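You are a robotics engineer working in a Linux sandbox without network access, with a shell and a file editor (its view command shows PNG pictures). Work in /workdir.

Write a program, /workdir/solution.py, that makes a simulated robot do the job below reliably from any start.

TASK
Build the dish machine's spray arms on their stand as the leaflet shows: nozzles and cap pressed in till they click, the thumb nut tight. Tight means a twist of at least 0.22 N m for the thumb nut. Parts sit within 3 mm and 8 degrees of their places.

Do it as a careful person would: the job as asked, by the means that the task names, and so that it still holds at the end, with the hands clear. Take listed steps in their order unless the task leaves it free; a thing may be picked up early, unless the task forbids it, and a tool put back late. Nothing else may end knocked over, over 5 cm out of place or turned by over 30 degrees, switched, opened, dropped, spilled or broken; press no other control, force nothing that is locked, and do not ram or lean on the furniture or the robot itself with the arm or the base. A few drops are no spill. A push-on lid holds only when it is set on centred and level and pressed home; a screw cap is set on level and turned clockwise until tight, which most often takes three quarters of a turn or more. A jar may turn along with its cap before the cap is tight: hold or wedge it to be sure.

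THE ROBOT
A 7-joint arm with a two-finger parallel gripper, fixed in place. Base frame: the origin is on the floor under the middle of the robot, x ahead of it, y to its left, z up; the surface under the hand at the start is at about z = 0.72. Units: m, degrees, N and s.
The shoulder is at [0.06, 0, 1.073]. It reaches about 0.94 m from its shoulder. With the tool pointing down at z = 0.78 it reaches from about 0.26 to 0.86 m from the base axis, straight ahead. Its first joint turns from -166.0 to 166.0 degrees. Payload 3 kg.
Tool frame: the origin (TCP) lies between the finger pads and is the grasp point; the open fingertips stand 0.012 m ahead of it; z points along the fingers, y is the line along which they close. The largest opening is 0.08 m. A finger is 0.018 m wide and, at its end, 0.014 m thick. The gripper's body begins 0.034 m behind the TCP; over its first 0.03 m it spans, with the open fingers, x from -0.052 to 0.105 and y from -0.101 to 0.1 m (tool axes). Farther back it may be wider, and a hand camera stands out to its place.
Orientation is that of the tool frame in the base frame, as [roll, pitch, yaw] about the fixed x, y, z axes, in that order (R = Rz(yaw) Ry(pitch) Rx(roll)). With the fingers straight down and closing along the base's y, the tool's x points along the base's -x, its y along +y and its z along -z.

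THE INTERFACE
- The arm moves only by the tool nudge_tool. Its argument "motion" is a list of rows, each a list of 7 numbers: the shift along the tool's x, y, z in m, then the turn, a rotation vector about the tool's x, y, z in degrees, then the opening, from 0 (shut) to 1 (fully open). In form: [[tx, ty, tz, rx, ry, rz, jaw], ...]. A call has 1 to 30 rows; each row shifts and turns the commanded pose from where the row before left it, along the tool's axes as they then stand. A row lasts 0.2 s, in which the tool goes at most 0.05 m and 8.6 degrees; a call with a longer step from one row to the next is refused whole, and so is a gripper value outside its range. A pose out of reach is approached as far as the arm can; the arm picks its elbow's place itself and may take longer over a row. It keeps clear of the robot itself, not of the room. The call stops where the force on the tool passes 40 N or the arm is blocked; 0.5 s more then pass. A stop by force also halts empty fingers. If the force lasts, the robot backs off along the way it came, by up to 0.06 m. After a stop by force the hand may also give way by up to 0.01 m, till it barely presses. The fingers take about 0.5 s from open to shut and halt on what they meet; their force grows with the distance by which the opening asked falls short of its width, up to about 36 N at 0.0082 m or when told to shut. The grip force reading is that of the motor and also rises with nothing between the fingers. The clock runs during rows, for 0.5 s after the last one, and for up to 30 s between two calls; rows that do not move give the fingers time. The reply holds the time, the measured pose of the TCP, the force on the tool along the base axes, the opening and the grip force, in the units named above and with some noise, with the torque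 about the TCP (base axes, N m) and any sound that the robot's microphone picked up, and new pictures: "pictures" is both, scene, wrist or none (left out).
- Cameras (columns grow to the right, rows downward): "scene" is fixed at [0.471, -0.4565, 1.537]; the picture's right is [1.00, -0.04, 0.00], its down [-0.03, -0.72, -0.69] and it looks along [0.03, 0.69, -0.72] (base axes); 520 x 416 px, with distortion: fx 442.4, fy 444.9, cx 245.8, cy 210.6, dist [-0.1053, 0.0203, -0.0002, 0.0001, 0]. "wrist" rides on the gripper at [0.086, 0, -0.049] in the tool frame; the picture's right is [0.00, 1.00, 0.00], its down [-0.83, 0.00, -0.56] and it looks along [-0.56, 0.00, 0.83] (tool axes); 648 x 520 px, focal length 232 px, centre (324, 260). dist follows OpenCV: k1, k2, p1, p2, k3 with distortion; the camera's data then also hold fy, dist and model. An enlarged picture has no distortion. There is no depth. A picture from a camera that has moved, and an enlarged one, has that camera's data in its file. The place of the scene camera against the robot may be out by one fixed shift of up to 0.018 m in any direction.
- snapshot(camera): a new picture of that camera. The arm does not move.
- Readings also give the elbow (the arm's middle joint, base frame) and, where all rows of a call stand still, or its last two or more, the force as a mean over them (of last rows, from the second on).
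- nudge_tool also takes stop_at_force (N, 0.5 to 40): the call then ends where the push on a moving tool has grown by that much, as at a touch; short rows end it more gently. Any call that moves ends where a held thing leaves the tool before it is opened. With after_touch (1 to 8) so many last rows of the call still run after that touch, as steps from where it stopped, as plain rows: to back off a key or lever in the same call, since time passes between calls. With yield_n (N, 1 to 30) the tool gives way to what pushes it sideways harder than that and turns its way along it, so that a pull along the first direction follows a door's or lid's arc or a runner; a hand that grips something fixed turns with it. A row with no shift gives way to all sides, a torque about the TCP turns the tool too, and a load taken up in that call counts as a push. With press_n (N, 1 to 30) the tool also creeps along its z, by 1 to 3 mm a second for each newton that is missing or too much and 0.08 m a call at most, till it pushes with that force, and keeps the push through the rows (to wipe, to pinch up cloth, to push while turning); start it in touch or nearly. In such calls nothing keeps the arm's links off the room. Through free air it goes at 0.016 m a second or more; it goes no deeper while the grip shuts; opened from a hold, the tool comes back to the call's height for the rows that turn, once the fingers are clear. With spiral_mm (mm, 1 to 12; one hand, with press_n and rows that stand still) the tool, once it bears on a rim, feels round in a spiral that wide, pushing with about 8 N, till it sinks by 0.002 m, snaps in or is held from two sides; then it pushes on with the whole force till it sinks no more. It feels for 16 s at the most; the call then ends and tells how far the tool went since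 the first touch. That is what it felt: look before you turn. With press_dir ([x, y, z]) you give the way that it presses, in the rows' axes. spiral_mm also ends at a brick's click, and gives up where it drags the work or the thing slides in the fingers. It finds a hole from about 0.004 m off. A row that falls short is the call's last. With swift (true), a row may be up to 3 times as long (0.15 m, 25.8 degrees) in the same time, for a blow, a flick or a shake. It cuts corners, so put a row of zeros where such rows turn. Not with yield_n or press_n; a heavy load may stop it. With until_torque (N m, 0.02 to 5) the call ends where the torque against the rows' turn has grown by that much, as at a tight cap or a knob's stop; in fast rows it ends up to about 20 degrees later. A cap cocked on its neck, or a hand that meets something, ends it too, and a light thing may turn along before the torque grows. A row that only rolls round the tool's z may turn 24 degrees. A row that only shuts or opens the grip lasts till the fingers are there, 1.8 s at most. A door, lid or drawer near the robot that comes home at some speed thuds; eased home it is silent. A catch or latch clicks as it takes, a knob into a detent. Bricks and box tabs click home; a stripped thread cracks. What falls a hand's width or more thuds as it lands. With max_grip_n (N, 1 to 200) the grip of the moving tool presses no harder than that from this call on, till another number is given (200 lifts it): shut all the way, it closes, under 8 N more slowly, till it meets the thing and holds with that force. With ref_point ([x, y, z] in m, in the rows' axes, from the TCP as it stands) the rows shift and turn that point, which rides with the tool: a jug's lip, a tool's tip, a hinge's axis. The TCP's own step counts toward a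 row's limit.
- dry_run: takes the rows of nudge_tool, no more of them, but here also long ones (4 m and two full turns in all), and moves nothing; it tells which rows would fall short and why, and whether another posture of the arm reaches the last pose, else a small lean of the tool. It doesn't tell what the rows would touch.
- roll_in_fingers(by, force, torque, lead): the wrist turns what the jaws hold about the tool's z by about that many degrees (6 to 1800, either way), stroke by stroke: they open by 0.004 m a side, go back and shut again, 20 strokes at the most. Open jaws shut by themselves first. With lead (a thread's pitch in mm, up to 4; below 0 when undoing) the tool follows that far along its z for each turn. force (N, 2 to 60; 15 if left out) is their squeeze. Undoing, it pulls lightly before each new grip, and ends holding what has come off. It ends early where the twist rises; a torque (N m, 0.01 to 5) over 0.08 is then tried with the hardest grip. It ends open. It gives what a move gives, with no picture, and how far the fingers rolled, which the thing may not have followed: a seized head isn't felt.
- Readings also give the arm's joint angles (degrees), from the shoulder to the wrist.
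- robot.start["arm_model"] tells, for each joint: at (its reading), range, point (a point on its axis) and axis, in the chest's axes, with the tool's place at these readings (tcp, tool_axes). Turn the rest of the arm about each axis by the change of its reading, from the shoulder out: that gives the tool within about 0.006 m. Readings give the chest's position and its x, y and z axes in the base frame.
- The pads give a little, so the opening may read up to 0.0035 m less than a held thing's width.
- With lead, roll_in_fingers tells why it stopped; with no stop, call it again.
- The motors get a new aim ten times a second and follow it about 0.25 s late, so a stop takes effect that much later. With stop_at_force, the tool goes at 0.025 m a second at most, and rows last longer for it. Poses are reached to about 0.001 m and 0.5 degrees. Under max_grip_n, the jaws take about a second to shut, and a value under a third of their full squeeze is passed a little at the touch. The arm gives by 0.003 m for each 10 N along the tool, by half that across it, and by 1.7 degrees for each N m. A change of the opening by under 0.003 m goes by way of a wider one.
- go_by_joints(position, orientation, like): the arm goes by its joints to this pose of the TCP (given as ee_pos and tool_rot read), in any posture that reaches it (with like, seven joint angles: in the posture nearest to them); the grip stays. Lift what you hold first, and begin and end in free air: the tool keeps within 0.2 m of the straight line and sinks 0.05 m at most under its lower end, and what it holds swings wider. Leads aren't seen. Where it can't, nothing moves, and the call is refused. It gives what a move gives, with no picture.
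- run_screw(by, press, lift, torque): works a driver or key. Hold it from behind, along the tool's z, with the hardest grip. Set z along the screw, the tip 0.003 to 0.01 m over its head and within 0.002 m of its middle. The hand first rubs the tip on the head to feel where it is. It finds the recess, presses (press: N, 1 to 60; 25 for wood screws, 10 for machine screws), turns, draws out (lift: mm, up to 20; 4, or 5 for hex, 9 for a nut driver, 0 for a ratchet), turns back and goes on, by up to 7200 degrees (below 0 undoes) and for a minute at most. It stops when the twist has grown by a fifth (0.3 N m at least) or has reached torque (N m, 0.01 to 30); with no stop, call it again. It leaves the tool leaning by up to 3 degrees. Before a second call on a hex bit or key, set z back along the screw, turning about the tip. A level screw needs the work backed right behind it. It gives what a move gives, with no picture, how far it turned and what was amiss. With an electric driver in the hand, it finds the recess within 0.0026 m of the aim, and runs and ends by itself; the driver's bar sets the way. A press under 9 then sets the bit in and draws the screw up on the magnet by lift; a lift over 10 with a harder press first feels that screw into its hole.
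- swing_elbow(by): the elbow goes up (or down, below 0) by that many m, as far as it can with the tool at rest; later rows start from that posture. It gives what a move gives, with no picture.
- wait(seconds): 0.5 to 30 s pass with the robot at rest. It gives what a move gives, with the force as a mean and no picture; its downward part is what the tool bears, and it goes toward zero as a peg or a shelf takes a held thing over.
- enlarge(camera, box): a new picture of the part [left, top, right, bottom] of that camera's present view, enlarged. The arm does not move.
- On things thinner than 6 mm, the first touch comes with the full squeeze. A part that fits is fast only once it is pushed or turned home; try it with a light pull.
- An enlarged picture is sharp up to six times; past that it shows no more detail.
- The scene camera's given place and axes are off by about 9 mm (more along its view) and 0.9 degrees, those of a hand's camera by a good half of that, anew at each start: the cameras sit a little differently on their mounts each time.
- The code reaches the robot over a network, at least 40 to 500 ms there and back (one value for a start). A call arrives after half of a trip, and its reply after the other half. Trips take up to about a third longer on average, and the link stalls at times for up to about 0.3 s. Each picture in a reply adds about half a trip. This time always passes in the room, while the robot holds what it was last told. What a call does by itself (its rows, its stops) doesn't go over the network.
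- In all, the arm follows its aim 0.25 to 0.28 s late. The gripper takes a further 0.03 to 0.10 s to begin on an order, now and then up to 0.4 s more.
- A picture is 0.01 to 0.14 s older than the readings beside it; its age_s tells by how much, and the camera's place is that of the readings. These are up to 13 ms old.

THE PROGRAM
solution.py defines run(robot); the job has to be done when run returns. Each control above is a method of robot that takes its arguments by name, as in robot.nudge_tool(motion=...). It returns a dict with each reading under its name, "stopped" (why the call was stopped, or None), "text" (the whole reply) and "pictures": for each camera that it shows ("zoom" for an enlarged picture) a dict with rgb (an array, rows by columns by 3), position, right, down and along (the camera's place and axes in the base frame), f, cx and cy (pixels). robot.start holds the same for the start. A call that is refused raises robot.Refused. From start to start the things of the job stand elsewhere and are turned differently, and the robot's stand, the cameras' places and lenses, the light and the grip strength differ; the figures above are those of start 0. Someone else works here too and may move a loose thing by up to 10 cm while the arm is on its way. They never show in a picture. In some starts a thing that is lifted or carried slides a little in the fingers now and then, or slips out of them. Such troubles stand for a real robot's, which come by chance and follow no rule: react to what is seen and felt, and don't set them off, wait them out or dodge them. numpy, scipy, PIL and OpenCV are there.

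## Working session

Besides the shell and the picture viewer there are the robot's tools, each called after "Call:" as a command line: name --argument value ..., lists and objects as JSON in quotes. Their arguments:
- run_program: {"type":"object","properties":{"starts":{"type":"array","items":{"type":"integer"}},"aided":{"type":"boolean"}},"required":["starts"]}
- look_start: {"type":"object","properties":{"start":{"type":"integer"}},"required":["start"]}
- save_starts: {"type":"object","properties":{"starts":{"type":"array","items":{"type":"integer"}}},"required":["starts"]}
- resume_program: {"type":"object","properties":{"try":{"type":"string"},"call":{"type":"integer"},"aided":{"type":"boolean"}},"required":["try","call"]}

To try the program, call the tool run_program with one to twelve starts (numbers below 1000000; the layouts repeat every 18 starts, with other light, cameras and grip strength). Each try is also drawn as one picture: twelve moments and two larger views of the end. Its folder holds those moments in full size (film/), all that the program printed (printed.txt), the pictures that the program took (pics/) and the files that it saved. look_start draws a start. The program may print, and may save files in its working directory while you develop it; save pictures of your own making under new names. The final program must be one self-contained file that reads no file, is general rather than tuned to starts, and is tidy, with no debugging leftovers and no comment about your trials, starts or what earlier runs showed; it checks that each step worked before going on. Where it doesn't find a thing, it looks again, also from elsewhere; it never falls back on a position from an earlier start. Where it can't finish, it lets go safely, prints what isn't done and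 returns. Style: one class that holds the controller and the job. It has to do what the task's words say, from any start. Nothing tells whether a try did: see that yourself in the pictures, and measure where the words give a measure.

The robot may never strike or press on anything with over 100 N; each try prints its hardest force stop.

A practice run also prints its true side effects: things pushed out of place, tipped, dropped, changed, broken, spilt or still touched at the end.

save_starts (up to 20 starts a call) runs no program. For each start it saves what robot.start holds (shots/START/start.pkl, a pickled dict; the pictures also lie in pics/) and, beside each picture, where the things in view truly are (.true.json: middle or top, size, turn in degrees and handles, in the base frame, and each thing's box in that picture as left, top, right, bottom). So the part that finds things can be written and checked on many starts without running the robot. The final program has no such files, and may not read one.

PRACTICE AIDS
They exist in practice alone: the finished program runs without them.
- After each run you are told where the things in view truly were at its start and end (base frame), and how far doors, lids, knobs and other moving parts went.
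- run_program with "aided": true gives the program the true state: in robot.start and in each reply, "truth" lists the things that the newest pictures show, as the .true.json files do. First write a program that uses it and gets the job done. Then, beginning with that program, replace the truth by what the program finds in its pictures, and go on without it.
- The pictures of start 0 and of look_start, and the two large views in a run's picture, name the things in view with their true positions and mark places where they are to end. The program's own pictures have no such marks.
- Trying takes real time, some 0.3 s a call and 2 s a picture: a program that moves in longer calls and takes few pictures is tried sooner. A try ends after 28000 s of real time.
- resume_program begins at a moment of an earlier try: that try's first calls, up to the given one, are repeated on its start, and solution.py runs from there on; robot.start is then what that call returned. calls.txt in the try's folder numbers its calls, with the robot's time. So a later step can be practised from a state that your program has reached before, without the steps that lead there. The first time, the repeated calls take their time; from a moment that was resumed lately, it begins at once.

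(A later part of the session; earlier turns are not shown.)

```bash
cd /workdir && ls src dev runs | head -100 && wc -l src/*.py && cat src/00_head.py src/01_shapes.py src/02_hand.py src/03_steps.py src/10_motion.py
```

```text
dev:
P8.pkl
base.py
build.py
cal.py
data8.py
drops.py
ed.py
eng.py
hand.py
m1.py
m2.py
m3.py
m4.py
m5.py
mont.py
odd.sh
pic.py
rec.py
replay.py
t1.py
t10.py
t11.py
t12.py
t13.py
t14.py
t15.py
t16.py
t17.py
t18.py
t19.py
t2.py
t20.py
t21.py
t22.py
t3.py
t4.py
t5.py
t6.py
t7.py
t8.py
t9.py
tr.sh
x1.py
x2.py
x3.py
x4.py
x5.py
x6.py
x7.py

runs:
002_start11
003_start11
004_start14
005_start8
006_start8
007_start8
008_start8
009_start8
010_start8
011_start8
012_start8
013_start0
013_start12
013_start14
013_start15
013_start6
013_start9
014_start19
014_start20
014_start21
014_start22
014_start23
014_start25
014_start26
014_start28
015_start29
015_start31
015_start34
015_start35
016_start29
016_start31
016_start34
016_start35
017_start29
017_start31
017_start34
017_start35
018_start31
018_start35
019_start36
019_start42
019_start45
019_start47
019_start48
019_start50
019_start51
019_start52
020_start37
  160 src/00_head.py
   79 src/01_shapes.py
   19 src/02_hand.py
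   57 src/03_steps.py
  224 src/10_motion.py
  250 src/20_vision.py
  343 src/30_find.py
  140 src/40_plan.py
  318 src/50_job.py
 1590 total
"""Builds the dish machine's spray arm set on its stand, in the leaflet's order.

Lengths are in mm and angles in degrees; poses are 4 x 4 matrices in the base frame.
A thing's own frame has its origin in the middle of its underside and z upward.
"""
from collections import Counter
from functools import partial
from itertools import islice, product
from types import SimpleNamespace as Record

import cv2
import numpy as np
from numpy.linalg import inv, norm
from scipy.optimize import least_squares
from scipy.spatial.transform import Rotation

BROWN, PLAIN, RED, YELLOW, GREEN, BLUE = range(6)


def shift(x=0.0, y=0.0, z=0.0):
    pose = np.eye(4)
    pose[:3, 3] = x, y, z
    return pose


def turn(axis, angle):
    i, j = {"x": (1, 2), "y": (2, 0), "z": (0, 1)}[axis]
    pose = np.eye(4)
    pose[i, i] = pose[j, j] = np.cos(np.radians(angle))
    pose[j, i] = np.sin(np.radians(angle))
    pose[i, j] = -pose[j, i]
    return pose


def pointing(yaw=0.0, tilt=0.0):
    """The tool's axes when it points down; a positive tilt raises the hand camera."""
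    return turn("z", yaw) @ turn("x", 180) @ turn("y", tilt)


def heading(vector):
    return np.degrees(np.arctan2(vector[..., 1], vector[..., 0]))


def to_pose(vector):
    """Pose from a shift and a rotation vector."""
    pose = shift(*vector[:3])
    pose[:3, :3] = Rotation.from_rotvec(vector[3:], degrees=True).as_matrix()
    return pose


def to_vector(pose):
    return np.r_[pose[:3, 3], Rotation.from_matrix(pose[:3, :3]).as_rotvec(degrees=True)]


def apply(pose, points):
    return np.asarray(points) @ pose[:3, :3].T + pose[:3, 3]


def unit(vectors):
    return vectors / (norm(vectors, axis=-1, keepdims=True) + 1e-9)


def angle(a, b):
    return np.degrees(np.arccos(np.clip(unit(a) @ unit(b), -1, 1)))


def grid(*axes):
    return np.stack(np.meshgrid(*axes, indexing="ij"), -1).reshape(-1, len(axes)).astype(float)


def circle(radius, sides=48):
    a = np.arange(sides) * 2 * np.pi / sides
    return radius * np.c_[np.cos(a), np.sin(a)]


def rectangle(x, y, radius=0):
    corners = np.array([(1, 1), (-1, 1), (-1, -1), (1, -1)]) * (x - radius, y - radius)
    if not radius:
        return corners.astype(float)
    a = np.radians(np.arange(4)[:, None] * 90 + np.linspace(0, 90, 7))
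    return (corners[:, None] + radius * np.stack([np.cos(a), np.sin(a)], -1)).reshape(-1, 2)


def solid(outline, levels, at=np.eye(4), hollow=False):
    """A convex outline swept along z; a level is z, or (z, growth of the outline there)."""
    z, growth = np.array([v if isinstance(v, tuple) else (v, 0) for v in levels], float).T
    outline = np.array(outline, float)
    normals = unit(np.roll(outline, -1, 0) - outline)[:, ::-1] * (1, -1)
    return Record(outline=outline, normals=normals, offsets=(normals * outline).sum(1), z=z,
                  growth=growth, at=at, back=inv(at), hollow=hollow)


def solid_distance(s, points):
    """Signed distance of points from one solid; a hollow is open at both ends."""
    p = apply(s.back, points)
    if len(s.outline) >= 48:
        side = np.hypot(p[:, 0], p[:, 1]) - s.outline[0, 0]
    else:
        side = (s.normals @ p[:, :2].T - s.offsets[:, None]).max(0)
    side -= np.interp(p[:, 2], s.z, s.growth)
    end = np.maximum(s.z[0] - p[:, 2], p[:, 2] - s.z[-1]) - s.hollow
    return np.where((side > 0) & (end > 0), np.hypot(side, end), np.maximum(side, end))


def distance(solids, points):
    """Signed distance of points from a union of solids less its hollows."""
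    d = np.min([solid_distance(s, points) for s in solids if not s.hollow], 0)
    inside = d < 0
    if inside.any():
        for s in solids:
            if s.hollow:
                d[inside] = np.maximum(d[inside], -solid_distance(s, points[inside]))
    return d


def solid_edges(s, spacing):
    """Samples of a solid's edges: point, tangent and the normals of the two faces that meet."""
    count, before = len(s.outline), np.roll(s.normals, 1, 0)
    mitre = (s.normals + before) / (1 + (s.normals * before).sum(1))[:, None]
    loops = [np.c_[s.outline + g * mitre, np.full(count, z)] for z, g in zip(s.z, s.growth)]
    walls = [unit(np.c_[s.normals * dz, np.full(count, -dg)]) * (-1 if s.hollow else 1)
             for dz, dg in zip(np.diff(s.z), np.diff(s.growth))]
    lid = np.tile([0.0, 0.0, 1.0], (count, 1))
    faces, rows = [-lid, *walls, lid], []
    for k, loop in enumerate(loops):
        sides = np.roll(loop, -1, 0) - loop
        ends = np.cumsum(norm(sides, axis=1))
        n = max(14, int(ends[-1] / spacing))
        along = (np.arange(n) + 0.5) * ends[-1] / n
        i = np.searchsorted(ends, along)
        points = loop[i] + sides[i] - unit(sides[i]) * (ends[i] - along)[:, None]
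        rows.append(np.stack([points, unit(sides[i]), faces[k][i], faces[k + 1][i]], 1))
    for k, wall in enumerate([] if s.hollow else walls):
        rise = loops[k + 1] - loops[k]
        n = int(round(norm(rise[0]) / spacing))
        rows += [np.stack([loops[k] + rise * (j + 0.5) / n, unit(rise), wall, np.roll(wall, 1, 0)], 1)
                 for j in range(n)]
    rows = np.concatenate(rows) @ s.at[:3, :3].T
    rows[:, 0] += s.at[:3, 3]
    return rows


def shape(solids, spacing, colour=PLAIN, period=0):
    """A thing's model; period is the turn about z after which it looks the same (0: round)."""
    kept = []
    for s in solids:
        rows = solid_edges(s, spacing)
        others = [o for o in solids if o is not s and not o.hollow]
        if others and not s.hollow:
            rows = rows[distance(others, rows[:, 0] - 0.2 * (rows[:, 2] + rows[:, 3])) > 0]
        kept.append(rows)
    points, tangents, left, right = np.concatenate(kept).transpose(1, 0, 2)
    low, high = points.min(0), points.max(0)
    cloud = np.random.default_rng(0).uniform(low, high, (3000, 3))
    return Record(solids=solids, points=points, tangents=tangents, left=left, right=right,
                  sharp=(left * right).sum(1) < 0.78, low=low, high=high, middle=(low + high) / 2,
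                  size=norm(high - low), body=cloud[distance(solids, cloud) < 0][:150],
                  colour=colour, period=period, outlines={})


def nozzle(stem, body, top, colour):
    return shape([solid(circle(stem), [(0, -1.2), 1.5, 9]),
                  solid(circle(body), [9, 19.4, (24, top - body)]),
                  solid(circle(2.4), [23.9, 24], hollow=True)], 1.3, colour)


def spray_arm(length, width, height, holes, bore):
    boss = [(30, width), (22, 22), (-22, 22), (-30, width),
            (-30, -width), (-22, -22), (22, -22), (30, -width)]
    return shape([solid(rectangle(length, width, 8), [0, height]), solid(boss, [0, height]),
                  solid(rectangle(12.4, 12.4), [0, height], hollow=True)]
                 + [solid(circle(bore), [0, height], shift(x), True) for x in holes], 3, period=180)


def washer(radius, colour):
    bore = solid(circle(8.3), [(0, 1.2), 1.2, 8.8, (10, 1.2)], hollow=True)
    return shape([solid(circle(radius), [0, 10]), bore], 2.2, colour)


def cradle(x):
    horn = [(16.2, 35), (24, 35), (24, 45.5), (20, 45.5), (16.2, 40)]
    return [solid(rectangle(6, 24), [15, 35], shift(x))] + [
        solid(horn, [-6, 6], shift(x) @ turn("z", a) @ turn("x", 90)) for a in (90, -90)]


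TABLE = 720.0
HIGH = TABLE + 320
UP = np.array([0.0, 0.0, 1.0])
REACHES = (2.4, 1.6, 1.1, 0.7, 0.5, 0.35)
WIDE_REACHES = (6, 4, 3, 2, 1.4, 1, 0.7)
LOOSE = (4, 4, 0.7, 6, 6, 12)
LEVEL = (4, 4, 0.005, 0.005, 0.005, 3)
GRIPPED = (1.5, 1.5, 1.5, 0.5, 3, 0.5)
PACKING = 40000
SEEN = 0.3
HOVER = 50
DETOUR = 50
GIVE = np.array([0.15, 0.15, 0.4])
PITCH = 1.5
TIGHT = 0.22
NUT_HOME = 104
WASH_HOLES = (-52, 52, -91, 91, -130, 130)
CORNER_HOLES = (-169, 169)
RINSE_HOLES = (-55, 55, -100, 100)
RACK_HOLES = grid([-78, -26, 26, 78], [-52, 0, 52], [16])
SHAPES = {
    "robot": shape([solid(rectangle(165, 180), [-40, 0], shift(-60, 45)),
                    solid(circle(85), [0, 140, (250, 45), (410, 45)])], 30),
    "rack": shape([solid(rectangle(105, 80), [0, 16])]
                  + [solid(circle(5.4), [0, 16], shift(x, y), True) for x, y, _ in RACK_HOLES],
                  6, YELLOW, 180),
    "mat": shape([solid(rectangle(144.5, 110), [0, 8])], 6, GREEN, 180),
    "leaflet": shape([solid(rectangle(210, 1), [0, 297], shift(0, 0, 5) @ turn("x", -30))], 8, period=360),
    "stand": shape([solid(rectangle(170, 50), [4, 15]), solid(circle(8), [15, 100.5, (104.5, -2.2)]),
                    solid(circle(4.9), [104.5, 128.5, (131, -0.9)]), *cradle(-150), *cradle(150)],
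                   3, period=180),
    "spindle tip": shape([solid(circle(4.9), [108, 128.5, (131, -0.9)])], 1),
    "thrust ring": washer(21.6, PLAIN),
    "hub": shape([solid(circle(23), [0, 10]), solid(rectangle(12, 12), [10, 66, (69, -1.65)]),
                  solid(circle(8.3), [0, 69], hollow=True)], 2.2, period=90),
    "wash arm": spray_arm(188, 15, 20, WASH_HOLES + CORNER_HOLES, 5.05),
    "wash nozzle": nozzle(4.85, 9.45, 6.35, PLAIN),
    "corner nozzle": nozzle(4.85, 9.45, 6.35, RED),
    "spacer": shape([solid(rectangle(17.6, 17.6, 3.4), [0, 24]),
                     solid(rectangle(12.5, 12.5), [0, 24], hollow=True)], 2.2, period=90),
    "rinse arm": spray_arm(118, 11, 16, RINSE_HOLES, 4.3),
    "collar": washer(18.6, YELLOW),
    "thumb nut": shape([solid(circle(17.8, 12), [5.4, 16], turn("z", 15)), solid(circle(11), [0, 5.4]),
                        solid(circle(5.25), [0, 16], hollow=True)], 2, period=30),
    "rinse nozzle": nozzle(3.87, 7.95, 4.65, BLUE),
    "cap": shape([solid(circle(9.5), [(0, -0.5), 0.5, 13, (17, -3.4)]),
                  solid(circle(5.1), [0, 8], hollow=True)], 1.3, YELLOW),
}
NOZZLES = ("wash nozzle", "corner nozzle", "rinse nozzle")
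REVERSIBLE = ("thrust ring", "spacer", "collar")
SMALL_PARTS = Counter({"thrust ring": 1, "hub": 1, "spacer": 1, "collar": 1, "thumb nut": 1, "cap": 1,
                       "wash nozzle": 6, "corner nozzle": 2, "rinse nozzle": 4})


def block(x, y, z, spacing):
    """Points on the faces of a box that spans the given ranges."""
    points = grid(*(np.linspace(a, b, 2 * int(np.ceil((b - a) / spacing / 2)) + 1) for a, b in (x, y, z)))
    return points[((points == points.min(0)) | (points == points.max(0))).any(1)]


# The hand in the tool frame; a finger's y counts outward from its pad.
PAD_MIDDLE = 3.5
FINGERTIP = 12.0
CAMERA = np.array([86.0, 0.0, -49.0])
FINGER = np.concatenate([grid(np.linspace(-x, x, 5), np.linspace(0, y, 4), [z]) for x, y, z in (
    (9, 14, FINGERTIP), (9, 14, 4), (9, 15, -5), (10, 20, -14), (10.5, 26, -23), (10.5, 26, -33))])
PALM = np.concatenate([block((-18, 18), (-101, 101), (-60, -34), 10),
                       block((-29, 29), (-101, 101), (-110, -60), 18),
                       block((-52, -28), (-18, 18), (-82, -43), 10),
                       block((30, 80), (-6, 6), (-96, -70), 13),
                       apply(shift(*CAMERA) @ turn("y", -34), block((-17, 14), (-14, 14), (-27, 1), 9))])


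def grip(width, at, depth, cost):
    """A hold: the tool's pose in a part's frame, with the fingertips a depth beyond the pose at."""
    return Record(width=width, cost=cost, pose=at @ shift(0, 0, depth - FINGERTIP))


def top_grips(width, lowest, places=(0,)):
    """Holds from above that reach down to a height of the part."""
    holds = []
    for x, rise, tilt in grid(places, [0, 2], range(-50, 51, 10)):
        height = lowest + rise + abs(turn("y", tilt)[2, :3]) @ (9, 0, 4)
        cost = x * x / 60 + 2 * rise + abs(tilt) / 4 + 20 * (abs(tilt) > 30)
        holds.append(grip(width, shift(x, 0, height) @ pointing(0, tilt), 4, cost))
    return holds


def side_grips(width, waist, length):
    """Holds for a part that has fallen over: from all round on its waist, and by its two ends."""
    holds = [grip(width, shift(0, 0, waist) @ pointing(0, side * tilt), depth, 20 - depth + tilt / 10)
             for depth, tilt, side in grid([5, 2.5, 0.5], [40, 45, 50, 65, 90, 115, 130, 135, 155], [-1, 1])]
    return holds + [grip(length, shift(0, 0, length / 2) @ turn("y", 90) @ turn("z", a), 5, 32)
                    for a in (90, -90) if length < 60]


def step(kind, base, seat, mouth, drop, pressed=False):
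    """A part goes on a base at a seat. It is a close fit from mouth, and may be let go from drop, above it."""
    return Record(kind=kind, base=base, seat=seat, mouth=mouth, drop=drop, pressed=pressed,
                  depth=SHAPES[base].high[2] - seat[2, 3])


GRIPS = {
    "thrust ring": top_grips(44, 1.5),
    "hub": top_grips(24, 54) + side_grips(24, 52, 69) + side_grips(24, 30, 69),
    "wash arm": top_grips(44, 3, (-15, -9, 0, 9, 15)) + top_grips(30, 4, (-41, 41)),
    "wash nozzle": top_grips(18.9, 10.5) + side_grips(18.9, 14, 24),
    "corner nozzle": top_grips(18.9, 10.5) + side_grips(18.9, 14, 24),
    "spacer": top_grips(35.8, 11) + side_grips(35.8, 15, 24),
    "rinse arm": top_grips(44, 7, (-15, 0, 15)) + top_grips(22, 4, (-41, 41)),
    "collar": top_grips(37.8, 1.5),
    "thumb nut": top_grips(35.4, 4) + side_grips(35.4, 8, 16),
    "rinse nozzle": top_grips(15.9, 10.5) + side_grips(15.9, 14, 24),
    "cap": top_grips(19, 3) + side_grips(19, 7, 17),
}
LEAFLET = [
    step("thrust ring", "stand", shift(0, 0, 15), 88, 78),
    step("hub", "stand", shift(0, 0, 25), 78, 35),
    step("wash arm", "stand", shift(0, 0, 35), 59, 25),
    *[step("wash nozzle", "wash arm", shift(x, 0, 11), 9, 5, True) for x in WASH_HOLES],
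    *[step("corner nozzle", "wash arm", shift(x, 0, 11), 9, 5, True) for x in CORNER_HOLES],
    step("spacer", "stand", shift(0, 0, 55), 39, 32),
    step("rinse arm", "stand", shift(0, 0, 79) @ turn("z", 90), 15, 6),
    step("collar", "stand", shift(0, 0, 95), 8, 3),
    step("thumb nut", "stand", shift(0, 0, 113), 18, 5),
    *[step("rinse nozzle", "rinse arm", shift(x, 0, 7), 9, 5, True) for x in RINSE_HOLES],
    step("cap", "stand", shift(0, 0, 122.5), 8.5, 3, True),
]


class SprayArmBuilder:
    """Finds the parts, plans the hand's ways among them and fits them one by one."""

    def __init__(self, robot):
        self.robot = robot
        self.clicked = False
        self.note(robot.start)
        self.aim, self.opening = self.tool, min(self.width, 80)
        self.camera_fix = np.eye(4)
        self.held = self.in_hand = None
        chest = shift(*np.multiply(robot.start["chest position"], 1000))
        model = robot.start["arm_model"]
        tool = chest @ shift(*np.multiply(model["tcp"], 1000))
        tool[:3, :3] = Rotation.from_matrix(np.transpose(model["tool_axes"])).as_matrix()
        points, axes = apply(chest, np.multiply(model["point"], 1000)), unit(np.array(model["axis"]))
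        twists = np.zeros((7, 4, 4))
        twists[:, :3, :3] = np.cross(np.eye(3), axes[:, None])
        twists[:, :3, 3] = np.cross(points, axes)
        low, high = np.transpose(model["range"])
        self.arm = Record(at=np.array(model["at"]), low=low, high=high, points=points, axes=axes,
                          twists=twists, tool=tool)
        self.lens = self.view(robot.start["pictures"]["wrist"])
        self.mount = inv(self.tool) @ self.lens.pose
        self.things, self.mishaps, self.maps = [], [], []
        self.add("robot", shift(*points[0]) @ shift(0, 0, -333))

    def add(self, kind, pose, score=1.0):
        self.things.append(Record(kind=kind, model=SHAPES[kind], pose=pose, score=score, fitted=False))
        return self.things[-1]

    def thing(self, kind):
        return next((t for t in self.things if t.kind == kind), None)

    # ---- Moving ----

    def note(self, reply):
        """Keeps a reply's readings; returns why the call was stopped, if it was."""
        self.tool = shift(*np.multiply(reply["ee_pos"], 1000))
        self.tool[:3, :3] = Rotation.from_euler("xyz", reply["tool_rot"], degrees=True).as_matrix()
        self.joints = np.array(reply["joint angles"])
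        self.width = reply["width"] * 1000
        self.force = np.array(reply["ft_force"])
        self.twist = reply["wrist_torque"][2]
        self.clicked |= any(sound in str(reply.get("heard")) for sound in ("snap", "click"))
        return reply["stopped"]

    def send(self, rows, **options):
        """Runs rows of a shift, a turn and an opening; returns why they were stopped, if they were."""
        for first in range(0, len(rows), 30):
            batch = np.array(rows[first:first + 30], float)
            motion = (batch / (1000, 1000, 1000, 1, 1, 1, 80)).tolist()
            stopped = self.note(self.robot.nudge_tool(motion=motion, **options))
            for row in batch:
                self.aim = self.aim @ to_pose(row[:6])
            if stopped:
                self.aim = self.tool
                return stopped
            unloaded = shift(*-self.force * GIVE) @ self.tool
            if "press_n" in options or norm(to_vector(inv(unloaded) @ self.aim)) > 4:
                self.aim = unloaded
        return None

    def move(self, *steps, pace=45.0, rest=0, **options):
        """Goes straight through poses; a number among the steps is a new opening of the fingers."""
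        rows, at = [], self.aim
        for step in steps:
            if np.isscalar(step):
                self.opening = step
                rows.append([0] * 6 + [step])
                continue
            way = to_vector(inv(at) @ step)
            count = int(max(norm(way[:3]) / pace, norm(way[3:]) / 8)) + 1
            for k in range(count):
                along = way[:3] @ to_pose(way * k / count)[:3, :3]
                rows.append([*along / count, *way[3:] / count, self.opening])
            at = step
        return self.send(rows + [[0] * 6 + [self.opening]] * rest, **options)

    def roll(self, by, pace, pitch=0.0, **options):
        """Turns the tool about its z and follows a thread's pitch."""
        count = int(abs(by) / pace) + 1
        return self.send([[0, 0, pitch * by / 360 / count, 0, 0, by / count, self.opening]] * count, **options)

    def chain(self, joints):
        """The tool's poses and the joints' points and axes for rows of joint angles."""
        pose, points, axes = np.tile(np.eye(4), (len(joints), 1, 1)), [], []
        turns = np.radians(joints - self.arm.at).T[:, :, None, None]
        for twist, point, axis, a in zip(self.arm.twists, self.arm.points, self.arm.axes, turns):
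            points.append(pose[:, :3, :3] @ point + pose[:, :3, 3])
            axes.append(pose[:, :3, :3] @ axis)
            pose = pose @ (np.eye(4) + np.sin(a) * twist + (1 - np.cos(a)) * (twist @ twist))
        return pose @ self.arm.tool, np.stack(points, 1), np.stack(axes, 1)

    def postures(self, goals):
        """The easiest joint angles for tool poses and their strain (inf: out of reach)."""
        goals = np.repeat(goals, 3, 0)
        seeds = np.tile([[0.0, 20, 0, 120, 0, 45, 0], [0, 20, 0, 140, 80, 30, -80], [0, 20, 0, 140, -80, 30, 80]],
                        (len(goals) // 3, 1))
        seeds[:, 0] = heading(goals[:, :3, 3] - 200 * goals[:, :3, 2] - self.arm.points[0])
        seeds[:, 6] = (seeds[:, 6] + seeds[:, 0] - heading(goals[:, :3, 1]) + 315) % 360 - 225
        joints, strain = self.solve(goals, seeds)
        best = (strain.reshape(-1, 3) + (0, 0.3, 0.3)).argmin(1) + np.arange(0, len(goals), 3)
        return joints[best], strain[best]

    def solve(self, goals, seeds):
        """Joint angles for tool poses, found from seeds and kept off their limits, and their strain."""
        goals = np.asarray(goals)
        joints = np.broadcast_to(seeds, (len(goals), 7))
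        easy = self.arm.low + (20, 15, 20, 44, 20, 25, 15), self.arm.high - (20, 15, 20, 10, 20, 60, 15)
        liking = np.array([0, 0, 4, 0, 1, 0, 0]) * 2e-4
        for pull in np.r_[np.full(14, 10.0), 3, 1, 0.3, 0, 0, 0]:
            poses, points, axes = self.chain(joints)
            spin = Rotation.from_matrix(goals[:, :3, :3] @ poses[:, :3, :3].transpose(0, 2, 1)).as_rotvec()
            error = np.c_[(goals - poses)[:, :3, 3] / 300, spin]
            slopes = np.dstack([np.cross(axes, poses[:, None, :3, 3] - points) / 300, axes])
            excess = joints - np.clip(joints, *easy)
            stiffness = pull * (liking + 2e-3 * (excess != 0) + 5e-4) + 3e-4
            spring = pull * np.radians(liking * joints + 2e-3 * excess)
            step = np.degrees(np.linalg.solve(slopes @ slopes.transpose(0, 2, 1) + stiffness[:, None] * np.eye(7),
                                              slopes @ error[..., None] - spring[..., None])[..., 0])
            step /= np.maximum(1, abs(step).max(1, keepdims=True) / 20)
            joints = np.clip(joints + step, self.arm.low + 2, self.arm.high - 2)
        strain = ((excess / 7) ** 2).sum(1) + (liking * joints ** 2).sum(1)
        return joints, np.where(norm(error, axis=1) < 0.002, strain, np.inf)

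    def seconds(self, start, end):
        """About how long the arm takes between postures."""
        return (abs(end - start) * (1, 1, 0.5, 1, 1, 1, 0.8)).max(-1) / 30

    def gaps(self, points, enough, radii=0.0, ignore=()):
        """How far balls are from the table and the things on it, as far as that is under enough."""
        radii = np.broadcast_to(radii, len(points))
        bottoms = points[:, 2] - radii
        gaps = np.minimum(enough, bottoms - TABLE)
        for thing in self.things:
            if any(thing is other for other in ignore):
                continue
            model = thing.model
            top = apply(thing.pose, model.middle)[2] + abs(thing.pose[2, :3]) @ (model.high - model.middle)
            low = np.flatnonzero(bottoms < top + enough)
            local = (points[low] - thing.pose[:3, 3]) @ thing.pose[:3, :3]
            size = radii[low] + (8 if thing.kind == "leaflet" else 0)
            near = np.maximum(model.low - local, local - model.high).max(1) - size < enough
            if near.any():
                gaps[low[near]] = np.minimum(gaps[low[near]], distance(model.solids, local[near]) - size[near])
        return gaps

    def clearance(self, joints, opening, enough, part=None, shifts=((0, 0, 0),)):
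        """The least gap between the room and the arm in these postures, shifted in these ways.

        A part that is named does not count; otherwise what the hand holds counts as the arm's.
        """
        poses, points, axes = self.chain(np.atleast_2d(joints))
        finger = FINGER + (0, opening / 2, 0)
        load = [apply(self.in_hand, self.held.model.points[::3])] if self.held and not part else []
        hand = np.concatenate([PALM, finger, finger * (1, -1, 1), *load, grid([0], [0], [-150, -190, -230])])
        links = [points[:, 4] - back * axes[:, 4] + side * axes[:, 5] for back, side in
                 [*grid([0, 60, 120], [-55, 0, 55]), *grid([180, 240, 300, 360], [0])]]
        balls = np.concatenate([hand @ poses[:, :3, :3].transpose(0, 2, 1) + poses[:, None, :3, 3],
                                np.stack(links, 1)], 1)
        balls = np.concatenate([balls + offset for offset in shifts])
        radii = np.zeros(balls.shape[:2])
        radii[:, :len(PALM)], radii[:, len(hand) - 3:] = 2, 60
        return self.gaps(balls.reshape(-1, 3), enough, radii.ravel(), (part, self.held)).min()

    def stations(self, pose, joints):
        """Poses on a way up from a pose, drawn toward the middle of the arm's reach as far as need be."""
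        outward = (pose[:3, 3] - self.arm.points[0]) * (1, 1, 0)
        aside = unit(outward) * np.sign(480 - norm(outward))
        rises, slants = [0, 25, 50, 80, 110, 150, 200, 260, 330], np.array([0, 0.3, 0.6, 1.0])
        poses = [shift(*aside * slant * max(rise - 30, 0) + (0, 0, rise)) @ pose
                 for rise, slant in grid(rises, slants)]
        postures, strain = self.solve(poses, joints)
        strain = strain.reshape(len(rises), -1)
        cut_off = np.logical_or.accumulate(np.isinf(strain))
        best = (strain + 2 * slants + 100 * cut_off).argmin(1) + len(slants) * np.arange(len(rises))
        return [Record(pose=poses[k], joints=postures[k], rise=rise, cut_off=cut_off.flat[k])
                for k, rise in zip(best, rises) if np.isfinite(strain.flat[k])]

    def route(self, goal, joints, margin):
        """The two stations of the lowest way to a pose that keeps a margin from everything."""
        opening = self.width if self.held else self.opening

        def clear(postures):
            return self.clearance(postures, opening, margin) >= margin

        starts, ends = ([s for s in self.stations(*end) if clear(s.joints)]
                        for end in ((self.tool, self.joints), (goal, joints)))
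        pairs = [(a, b) for a in starts for b in ends]
        for a, b in sorted(pairs, key=lambda pair: sum(s.rise + 40 * (s.rise > 0) + 700 * s.cut_off for s in pair)):
            count = int(abs(a.joints - b.joints)[:6].max() / 3 + abs(a.joints - b.joints)[6] / 12) + 3
            way = np.linspace(a.joints, b.joints, count)
            if clear(way[1::4]) and clear(way):
                return a, b
        return None

    def swing(self, pose, joints, splits=2):
        """Goes by the joints to a pose, in halves where the robot refuses the whole way."""
        try:
            stopped = self.note(self.robot.go_by_joints(
                position=(pose[:3, 3] / 1000).tolist(), like=joints.tolist(),
                orientation=Rotation.from_matrix(pose[:3, :3]).as_euler("xyz", degrees=True).tolist()))
            self.aim = self.tool if stopped else pose
            return stopped
        except self.robot.Refused as refusal:
            if not splits:
                return str(refusal)
        half = (self.joints + joints) / 2
        return (self.swing(self.chain(half[None])[0][0], half, splits - 1)
                or self.swing(pose, joints, splits - 1))

    def travel(self, goal, joints):
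        """Rises, crosses and sinks to a pose in free air and rests there; tells whether it got there."""
        way, sink = to_vector(inv(self.tool) @ goal), []
        if norm(way[:3]) > 15 or norm(way[3:]) > 12:
            start, end = self.route(goal, joints, 18) or self.route(goal, joints, 9) or (None, None)
            if not start:
                return False
            lift = [shift(0, 0, 30) @ self.tool] * (start.rise > 30) + [start.pose]
            sink = [shift(0, 0, height) @ goal for height in (30, 10) if height < end.rise]
            if (start.rise and self.move(*lift)) or self.swing(end.pose, end.joints):
                return False
        return not self.move(*sink, goal, rest=2) and norm((self.tool - goal)[:3, 3]) < 7
```

```bash
cd /workdir && cat src/40_plan.py src/50_job.py
```

```text
    # ---- Planning holds ----

    def cheapest(self, options, judge):
        """The cheapest option whose tool pose the arm reaches; judge tells an option's further cost."""
        options = [option for option in options if option.pose[2, 2] < -0.4]
        if not options:
            return None
        for option, joints, strain in zip(options, *self.postures(np.array([o.pose for o in options]))):
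            option.joints = joints
            option.cost += strain + self.seconds(self.joints, joints) / 2
            option.cost += sum(max(25 - norm(to_vector(inv(bad) @ option.pose)), 0) for bad in self.mishaps)
        best = Record(cost=np.inf)
        for option in sorted(options, key=lambda o: o.cost):
            if option.cost < best.cost - 0.5:
                option.cost += judge(option)
                best = min(best, option, key=lambda o: o.cost)
        return best if best.cost < np.inf else None

    @staticmethod
    def spins(part):
        """The turns about its axis that leave a part as it is."""
        return [turn("z", a) for a in range(0, 360, part.model.period or 15)]

    def picking(self, part, pose, onward, cramped=False):
        """The best way to take a part at a pose; onward plans what is to follow with a grip.

        A cramped part may be held off the pads' middle, and be turned a little by the shutting fingers.
        """
        followers = {}

        def judge(option):
            width, across = option.grip.width, option.pose[:3, 1]
            option.back = unit(UP - across * across[2])
            if self.clearance(option.joints, width, 1, part) < 0.7:
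                return np.inf
            costs = {}
            for opening in (width + 14, width + 9, width + 5):
                if self.clearance(option.joints, opening, 1, part) >= 0.7:
                    gap = self.clearance(option.joints, opening, 7, part, np.outer([6, 18, 34, HOVER], option.back))
                    costs[opening] = 40 / gap + 40 / (opening - width) - 8.5 if gap > 1 else np.inf
                    if gap > 6:
                        break
            if min(costs.values(), default=np.inf) == np.inf:
                return np.inf
            option.opening = min(costs, key=costs.get)
            if id(option.grip) not in followers:
                followers[id(option.grip)] = onward(option.grip)
            option.onward = followers[id(option.grip)]
            hover = shift(*HOVER * option.back) @ option.pose
            if not option.onward or all(s.cut_off or s.rise < 100 for s in self.stations(hover, option.joints)):
                return np.inf
            hidden = self.hidden(apply(pose, part.model.body[:20]), apply(hover, CAMERA), part).mean()
            return costs[option.opening] + option.onward.risk + 10 * hidden

        holds = [Record(width=hold.width, cost=hold.cost, pose=hold.pose @ shift(x))
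                 for hold in GRIPS[part.kind] for x in ((-4.5, 0, 4.5) if cramped else (0,))]
        middle = shift(*apply(pose, part.model.middle))
        skews = (-20, 0, 20) if cramped and abs(pose[2, 2]) < 0.5 else (0,)
        turned = [(abs(skew), middle @ turn("z", skew) @ inv(middle) @ pose @ spin)
                  for skew, spin in product(skews, self.spins(part))]
        options = (Record(part=part, rest=pose, grip=hold, cost=hold.cost + cost, pose=at @ hold.pose)
                   for hold, (cost, at) in product(holds, turned))
        return self.cheapest([option for option in options if abs(option.pose[2, 1]) < 0.5
                              and apply(option.pose, PALM)[:, 2].min() > TABLE + 2], judge)

    def seat(self, step):
        return self.thing(step.base).pose @ step.seat

    def placing(self, step, part, grip, slack=0.0):
        """The best way to bring a part to its seat with a grip, and how high above it to let go."""
        seat = self.seat(step)

        def judge(option):
            def gap(*lifts):
                return self.clearance(option.joints, grip.width + 8, 7, part, np.outer(lifts, UP))

            option.lift, spare = step.drop + slack, gap(step.drop + slack) - 1
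            while spare > 0.2 and option.lift > 0:
                option.lift = max(option.lift - spare, 0)
                spare = gap(option.lift) - 1
            room = gap(*option.lift + np.array([6, 20, 40])) if spare > -0.1 else 0
            if room < 2:
                return np.inf
            eye = apply(option.pose, CAMERA) + (step.depth + 15) * UP
            hidden = self.hidden(apply(seat, grid([-8, 8], [-8, 8], [step.depth + 1])), eye, part).mean()
            option.risk = 40 / room - 5.7 + 20 * hidden + option.lift / 5
            return option.risk

        return self.cheapest([Record(spin=spin, cost=0.0, pose=seat @ spin @ grip.pose)
                              for spin in self.spins(part)], judge)

    def laying(self, step, part, grip, usable):
        """The best way to lay a part on the rack or the mat; usable notes the poses from which it can be fitted."""
        model = part.model

        def lying(spot, attitude):
            pose = attitude @ shift(*-model.middle)
            return shift(*spot - UP * apply(pose, model.points)[:, 2].min()) @ pose

        def judge(option):
            if (self.clearance(option.joints, grip.width + 8, 1, part) < 0.7
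                    or self.clearance(option.joints, grip.width + 8, 7, part, np.outer([8, 25], UP)) < 6):
                return np.inf
            key = option.rest.tobytes()
            if key not in usable:
                usable[key] = self.picking(part, option.rest, lambda other: self.placing(step, part, other))
            option.risk = 0 if usable[key] else DETOUR
            return option.risk

        others = np.concatenate([apply(t.pose, t.model.points)[:, :2] for t in self.things
                                 if t.kind not in ("rack", "mat") and t is not part])
        options, steepest = [], 110 if model.high[2] > 2 * model.high[0] else 100
        for board in (self.thing("rack"), self.thing("mat")):
            spots = apply(board.pose, grid([-52, 0, 52], [-26, 26], [board.model.high[2]]))
            spot = spots[norm(spots[:, None, :2] - others, axis=2).min(1).argmax()]
            for yaw, tilt, spin in grid(range(0, 360, 30), [0, 90, steepest, 180], [0, 180]):
                rest = lying(spot, turn("z", yaw) @ turn("y", tilt // 90 * 90))
                pose = lying(spot + 0.5 * UP, turn("z", yaw) @ turn("y", tilt)) @ turn("z", spin) @ grip.pose
                options.append(Record(rest=rest, pose=pose, cost=tilt / 10))
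        return self.cheapest(options, judge)

    def plan(self, step, parts, aside=False):
        """The best way to take one of the parts: to its seat, or else (or if asked) to a better place."""
        plans = []
        for cramped, onward in product((False, True), (self.placing, partial(self.laying, usable={}))[aside:]):
            plans += filter(None, (self.picking(p, p.pose, partial(onward, step, p), cramped) for p in parts))
            if any(plan.onward.risk < DETOUR for plan in plans):
                break
        return min(plans, key=lambda plan: plan.cost, default=None)

    def hardship(self, part, steps=()):
        """How hard a loose part is to take once these steps are done."""
        things = self.things
        self.things = [t for t in things if t.fitted or t is part or all(t.kind != s.kind for s in steps)]
        for step in steps:
            self.add(step.kind, self.seat(step))
        plan = self.picking(part, part.pose, lambda grip: Record(risk=0.0))
        self.things = things
        return plan.cost if plan else np.inf

    # ---- The job ----

    def holding(self):
        """Whether the part is still between the fingers; if it has slipped out, it counts as lost."""
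        if self.held:
            self.held.pose = self.tool @ self.in_hand
            if self.width < self.taken.grip.width - 5:
                self.lose(self.held)
        return bool(self.held)

    def lower(self, goal, pace=4.0, touches=2):
        """Goes to a pose with care and stops at a firm touch; tells whether the tool got there."""
        for _ in range(touches):
            if not self.move(goal, pace=pace, stop_at_force=8):
                break
        return norm((self.tool - goal)[:3, 3]) < 3

    def press(self, force, rows, **options):
        """Pushes straight down with a force for so many rows."""
        self.move(rest=rows, press_n=force, press_dir=(-self.tool[2, :3]).tolist(), **options)

    def let_go(self, rise):
        """Opens the fingers a little, once they press no more, and rises."""
        self.held = None
        for _ in range(3):
            if not self.move(self.tool, self.tool, min(self.taken.grip.width + 8, 80)):
                break
        self.move(shift(0, 0, rise) @ self.aim, pace=15, rest=1)

    def approach(self, step, parts, aside):
        """Takes the hand over one of the parts and measures it; returns the plan for taking it."""
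        plan = self.plan(step, parts, aside)
        part = plan.part if plan else parts[0]
        for _ in range(3):
            if not plan:
                return self.lose(part)
            hover = shift(*HOVER * plan.back) @ plan.pose
            self.opening = max(self.opening, plan.opening)
            if not self.travel(hover, plan.joints):
                return self.mishaps.append(plan.pose)
            view = self.picture(apply(part.pose, part.model.middle), min(0.7 * part.model.size + 10, 110))
            plan = self.examine(part, view) and self.plan(step, [part], aside)
            if plan and norm(to_vector(inv(hover) @ shift(*HOVER * plan.back) @ plan.pose)) < 12:
                return plan
        return None

    def fetch(self, step, parts, aside=False):
        """Tries to take one of the parts for a step, or so as to lay it aside."""
        plan = self.approach(step, parts, aside)
        if not plan:
            return
        self.opening, self.taken = plan.opening, plan
        self.move(*(shift(*height * plan.back) @ plan.pose for height in (HOVER, 36, 28)))
        if self.lower(plan.pose):
            self.move(0)
        if self.opening or abs(self.width + 0.7 - plan.grip.width) > 3:
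            self.mishaps.append(plan.pose)
            if self.width < 3:
                self.lose(plan.part)
            self.let_go(40)
            return
        self.held, self.in_hand = plan.part, inv(self.tool) @ plan.pose @ inv(plan.grip.pose)
        self.in_hand[1, 3] -= apply(self.in_hand, plan.part.model.middle)[1]
        self.move(shift(0, 0, 25) @ self.aim, pace=9)

    def set_down(self, plan=None):
        """Lays the held part down as planned, or else where it was taken."""
        for way in filter(None, (plan, self.taken)):
            if self.holding() and self.travel(shift(0, 0, 25) @ way.pose, way.joints) and self.holding():
                self.lower(way.pose, 2)
                self.held.pose = way.rest
                self.let_go(40)

    def make_room(self, todo):
        """Lays aside the loose parts near the stand that the coming steps would shut in."""
        for kind, last in {step.kind: k for k, step in enumerate(todo) if k}.items():
            count = sum(step.kind == kind for step in todo)
            for _ in range(count + 3):
                self.search(kind, count)
                cramped = [part for part in self.loose(kind)
                           if norm((part.pose - self.thing("stand").pose)[:2, 3]) < 260
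                           and self.hardship(part, todo[:last]) > self.hardship(part) + 20]
                if not cramped:
                    break
                self.fetch(todo[last], cramped, True)
                self.set_down(self.taken.onward)
                if self.holding():
                    raise RuntimeError(f"the {kind} could not be laid aside")

    def measure_held(self, view):
        """Finds how the part sits in the fingers, in which it may have slid; tells whether it shows."""
        part, model = self.held, self.held.model
        view.free[:], view.colours[:] = True, model.colour
        offsets = grid(range(-10, 11), [0], range(-10, 11)) @ self.tool[:3, :3].T
        swung = [self.tool @ turn("y", k * min(6, 500 / model.size)) @ self.in_hand for k in range(-6, 7)]
        scores = np.array([self.scan(model, start, offsets, [view], 0.8) for start in swung])
        i, j = np.unravel_index(scores.argmax(), scores.shape)
        kept, slid = (self.fit(model, start, [view], REACHES + REACHES[2:], (start, self.tool[:3, :3], GRIPPED))
                      for start in (part.pose, shift(*offsets[j]) @ swung[i]))
        part.score, pose = slid if slid[0] > kept[0] + 0.03 else kept
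        if part.score > SEEN:
            part.pose, self.in_hand = pose, inv(self.tool) @ pose
        return part.score > SEEN

    def measure_base(self, base, view):
        """Measures the stand by its spindle's tip, or an arm on it; tells whether the view shows it."""
        detail = SHAPES["spindle tip"] if base.kind == "stand" else None
        return self.refit(base, [view], (1, 1, 0.005, 0.005, 0.005, 0.005 if detail else 0.5), REACHES, detail)

    def find_work(self):
        """Looks for the stand anew and takes along the parts that are fitted on it."""
        stand = self.thing("stand")
        before, middle = stand.pose, stand.pose[:3, 3]
        views = [self.look(middle, None, 380, heading(-middle) + side) for side in (-40, 40)]
        if not self.refit(stand, views, LEVEL, WIDE_REACHES):
            stand.pose = self.seek("stand", views)
            stand.pose = stand.pose @ turn("z", 180 * (stand.pose[:3, 0] @ before[:3, 0] < 0))
        for thing in self.things:
            if thing.fitted:
                thing.pose = stand.pose @ inv(before) @ thing.pose
                if "arm" in thing.kind:
                    self.refit(thing, views, LEVEL, WIDE_REACHES)

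    def line_up(self, step):
        """Takes the held part over its seat, by pictures that show both; returns the way to place it."""
        part, base = self.held, self.thing(step.base)
        over = shift(0, 0, step.depth + (17 if part.model.size < 40 else 34))
        blocked = part.model.size > 75
        for attempt in range(6):
            hold = Record(pose=inv(self.in_hand), width=self.taken.grip.width)
            plan = self.placing(step, part, hold) or self.placing(step, part, hold, 1.5)
            if not plan:
                return self.set_down(self.laying(step, part, hold, {}))
            # A part that would block the sight of the spindle waits beside it.
            beside = step.base == "stand" and (blocked or plan.pose[2, 0] > 0.25)
            away = np.sign(plan.pose[:3, 1] @ (plan.pose - self.thing("leaflet").pose)[:3, 3])
            arrived = self.travel(over @ plan.pose @ shift(0, min(part.model.size, 55) * away * beside), plan.joints)
            if not self.holding():
                return None
            if not arrived:
                self.mishaps.append(plan.pose)
                continue
            radius = min(0.6 * part.model.size + 12, 90)
            held = self.measure_held(self.picture(apply(part.pose, part.model.middle), radius))
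            there = self.measure_base(base, self.picture(apply(self.seat(step), (step.depth - 3) * UP), 32))
            aim = self.seat(step) @ plan.spin @ inv(self.in_hand)
            change, plan.pose = to_vector(inv(plan.pose) @ aim), aim
            if (held or attempt > 2) and there and norm(change[:3]) < 2.5 and norm(change[3:]) < 4:
                plan.over = over @ aim
                return plan
            blocked |= not there
            if attempt == 2 and not there:
                self.find_work()
        return self.set_down()

    def insert(self, step, plan, feel):
        """Lowers the held part to its seat, if wished feeling for the way in; tells whether it is in."""
        def above(rise):
            return shift(0, 0, rise) @ plan.pose

        def height():
            return (self.tool - plan.pose)[2, 3]

        def entered():
            return self.clicked or height() < min(plan.lift + 3, step.mouth - 2.5)

        threaded = step.depth > step.mouth
        self.move(plan.over, plan.over, above(step.depth + 7), pace=20, rest=1)
        if threaded and self.holding():
            self.lower(above(step.mouth + 7))
        if abs(height() - step.mouth - 7) < 3:
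            self.swing(above(step.mouth + 3), self.joints, 0)
        if not self.holding():
            return False
        self.clicked = False
        if step.pressed:
            self.press(14 if plan.lift < 1 else 9, 10)
        else:
            goal = above(plan.lift)
            for _ in range(3):
                if self.lower(goal, 2 if step.mouth < 20 else 4, 1):
                    break
                goal[:2, 3] = self.tool[:2, 3]
        if (feel or threaded) and not entered():
            self.press(12, 5, spiral_mm=4)
            if not entered():
                self.lower(shift(0, 0, plan.lift - height()) @ self.tool)
        if entered() and norm((self.tool - plan.pose)[:2, 3]) < 5:
            return True
        self.mishaps.append(plan.pose)
        self.move(shift(0, 0, (plan.over - self.tool)[2, 3]) @ self.tool, pace=15)
        return False

    def press_home(self, step, part):
        """Presses on a part that stands in its seat, with the shut fingers, until it clicks."""
        plan = self.placing(step, part, grip(0, shift(0, 0, part.model.high[2]) @ pointing(), 0, 0))
        if plan and self.travel(shift(0, 0, step.depth + 12) @ plan.pose, plan.joints):
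            self.move(0, shift(0, 0, step.depth + 2) @ plan.pose, pace=5)
            for force in (14, 22):
                if not self.clicked and self.tool[2, 3] > plan.pose[2, 3] - 3:
                    self.press(force, 8)
            self.move(shift(0, 0, 25) @ self.tool, 40)

    def seated(self, part, seat):
        """Whether pictures show a part at its seat; its pose is then brought up to date."""
        middle, radius = apply(seat, part.model.middle), min(0.7 * part.model.size + 10, 130)
        for side in (None, 60, -60):
            view = (self.picture(middle, radius) if side is None else
                    self.look(middle, radius, 200, heading(self.tool[:3, 0]) + side))
            part.pose = seat
            if self.refit(part, [view], (0.3, 0.3, 2, 1, 1, 4), (5, 3.5) + REACHES):
                error = to_vector(inv(seat) @ part.pose)
                part.pose = seat @ turn("z", error[5])
                if norm(error[:3]) < 2 and norm(error[3:5 + (part.model.period > 30)]) < 6:
                    return True
        return False

    def put(self, step, feel):
        """Tries to fit the held part; tells whether it is fitted."""
        part = self.held
        plan = self.line_up(step)
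        if not (plan and self.insert(step, plan, feel)):
            return False
        part.pose = self.seat(step)
        self.let_go(30)
        if step.pressed and not self.clicked:
            self.press_home(step, part)
        part.fitted = self.seated(part, self.seat(step)) or (step.pressed and self.clicked)
        return part.fitted

    def snug(self):
        """Turns the held nut on in small steps while it resists; returns the most twist that it bore."""
        twists, most = [0.0, 0.0], 0.0
        for count in range(30):
            self.roll(4, 5, PITCH)
            twists.append(self.twist)
            most = max(most, np.mean(twists[-3:]))
            if most > 2 * TIGHT or np.mean(twists[-3:]) < most - 0.1 or (count > 5 and most < 0.08):
                break
        return most

    def tighten(self):
        """Screws the thumb nut down, stroke by stroke, until it is tight."""
        nut, stand = self.thing("thumb nut"), self.thing("stand")
        hold = min(GRIPS[nut.kind], key=lambda grip: grip.cost)
        home = stand.pose @ shift(0, 0, NUT_HOME)
        rise, stiff, twists = (nut.pose - home)[2, 3], False, [0.0]
        poses = np.array([nut.pose @ spin @ hold.pose for spin in self.spins(nut)])
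        joints, strain = self.postures(poses)
        k = np.argmin(strain + abs(joints[:, 6] - self.arm.low[6] - 40) / 10)
        if not self.travel(shift(0, 0, 25) @ poses[k], joints[k]):
            raise RuntimeError("the thumb nut is out of reach")
        begin = shift(0, 0, -rise) @ poses[k]
        for _ in range(26):
            self.move(shift(0, 0, rise) @ begin, 0, pace=10)
            if stiff:
                twists.append(self.snug())
            stiff = not stiff and self.roll(239, 24, PITCH, until_torque=0.17)
            rolled = (heading(begin[:3, 0]) - heading(self.tool[:3, 0]) + 30) % 360 - 30
            rise = max(rise - PITCH * rolled / 360, 0)
            self.move(hold.width + 12)
            if twists[-1] > 1.7 * TIGHT or np.sum(np.greater(twists, TIGHT)) == 3:
                break
            flats = nut.model.period * round(rolled / nut.model.period) if stiff else rolled
            begin = begin @ turn("z", rolled - flats)
            self.roll(-flats, 24)
        self.move(shift(0, 0, 40) @ self.aim, rest=1)
        if max(twists) < 1.2 * TIGHT or not self.seated(nut, home):
            raise RuntimeError("the thumb nut is not tight")
        arm = self.thing("rinse arm")
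        across = arm.pose[:3, 1] * (arm.pose[:3, 1] @ self.tool[:3, 0])
        view = self.look(arm.pose[:3, 3], 130, 230, heading(across))
        self.refit(arm, [view], (0.5, 0.5, 0.005, 0.005, 0.005, 5), (9, 7) + WIDE_REACHES)

    def do(self, step):
        """Does one step of the leaflet."""
        self.mishaps, puts = [], 0
        for _ in range(18):
            if not self.holding():
                self.search(step.kind)
                if not self.loose(step.kind):
                    raise RuntimeError(f"no {step.kind} is to be seen")
                self.fetch(step, self.loose(step.kind))
            elif self.put(step, puts > 0):
                return
            else:
                puts += 1
        raise RuntimeError(f"the {step.kind} could not be fitted")

    def build(self, todo):
        """Does the steps in their order and strikes each from the list once it is done."""
        while todo:
            if todo[0].kind not in SMALL_PARTS:
                self.make_room(todo)
            self.do(todo[0])
            if todo[0].kind == "thumb nut":
                self.tighten()
            del todo[0]

    def run(self):
        todo = list(LEAFLET)
        try:
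            if not (self.survey() or self.survey()):
                raise RuntimeError("the hand camera could not be calibrated")
            self.last_seen = self.lookouts.mean(0)
            for kind, count in SMALL_PARTS.items():
                self.search(kind, count)
            self.build(todo)
            print("The spray arms are built.")
        except (RuntimeError, self.robot.Refused) as trouble:
            print(f"Stopped: {trouble}. Not done: {', '.join(step.kind for step in todo)}.")
            if self.holding():
                self.set_down()
        self.move(shift(0, 0, max(TABLE + 220 - self.tool[2, 3], 0)) @ self.tool)


def run(robot):
    SprayArmBuilder(robot).run()
```

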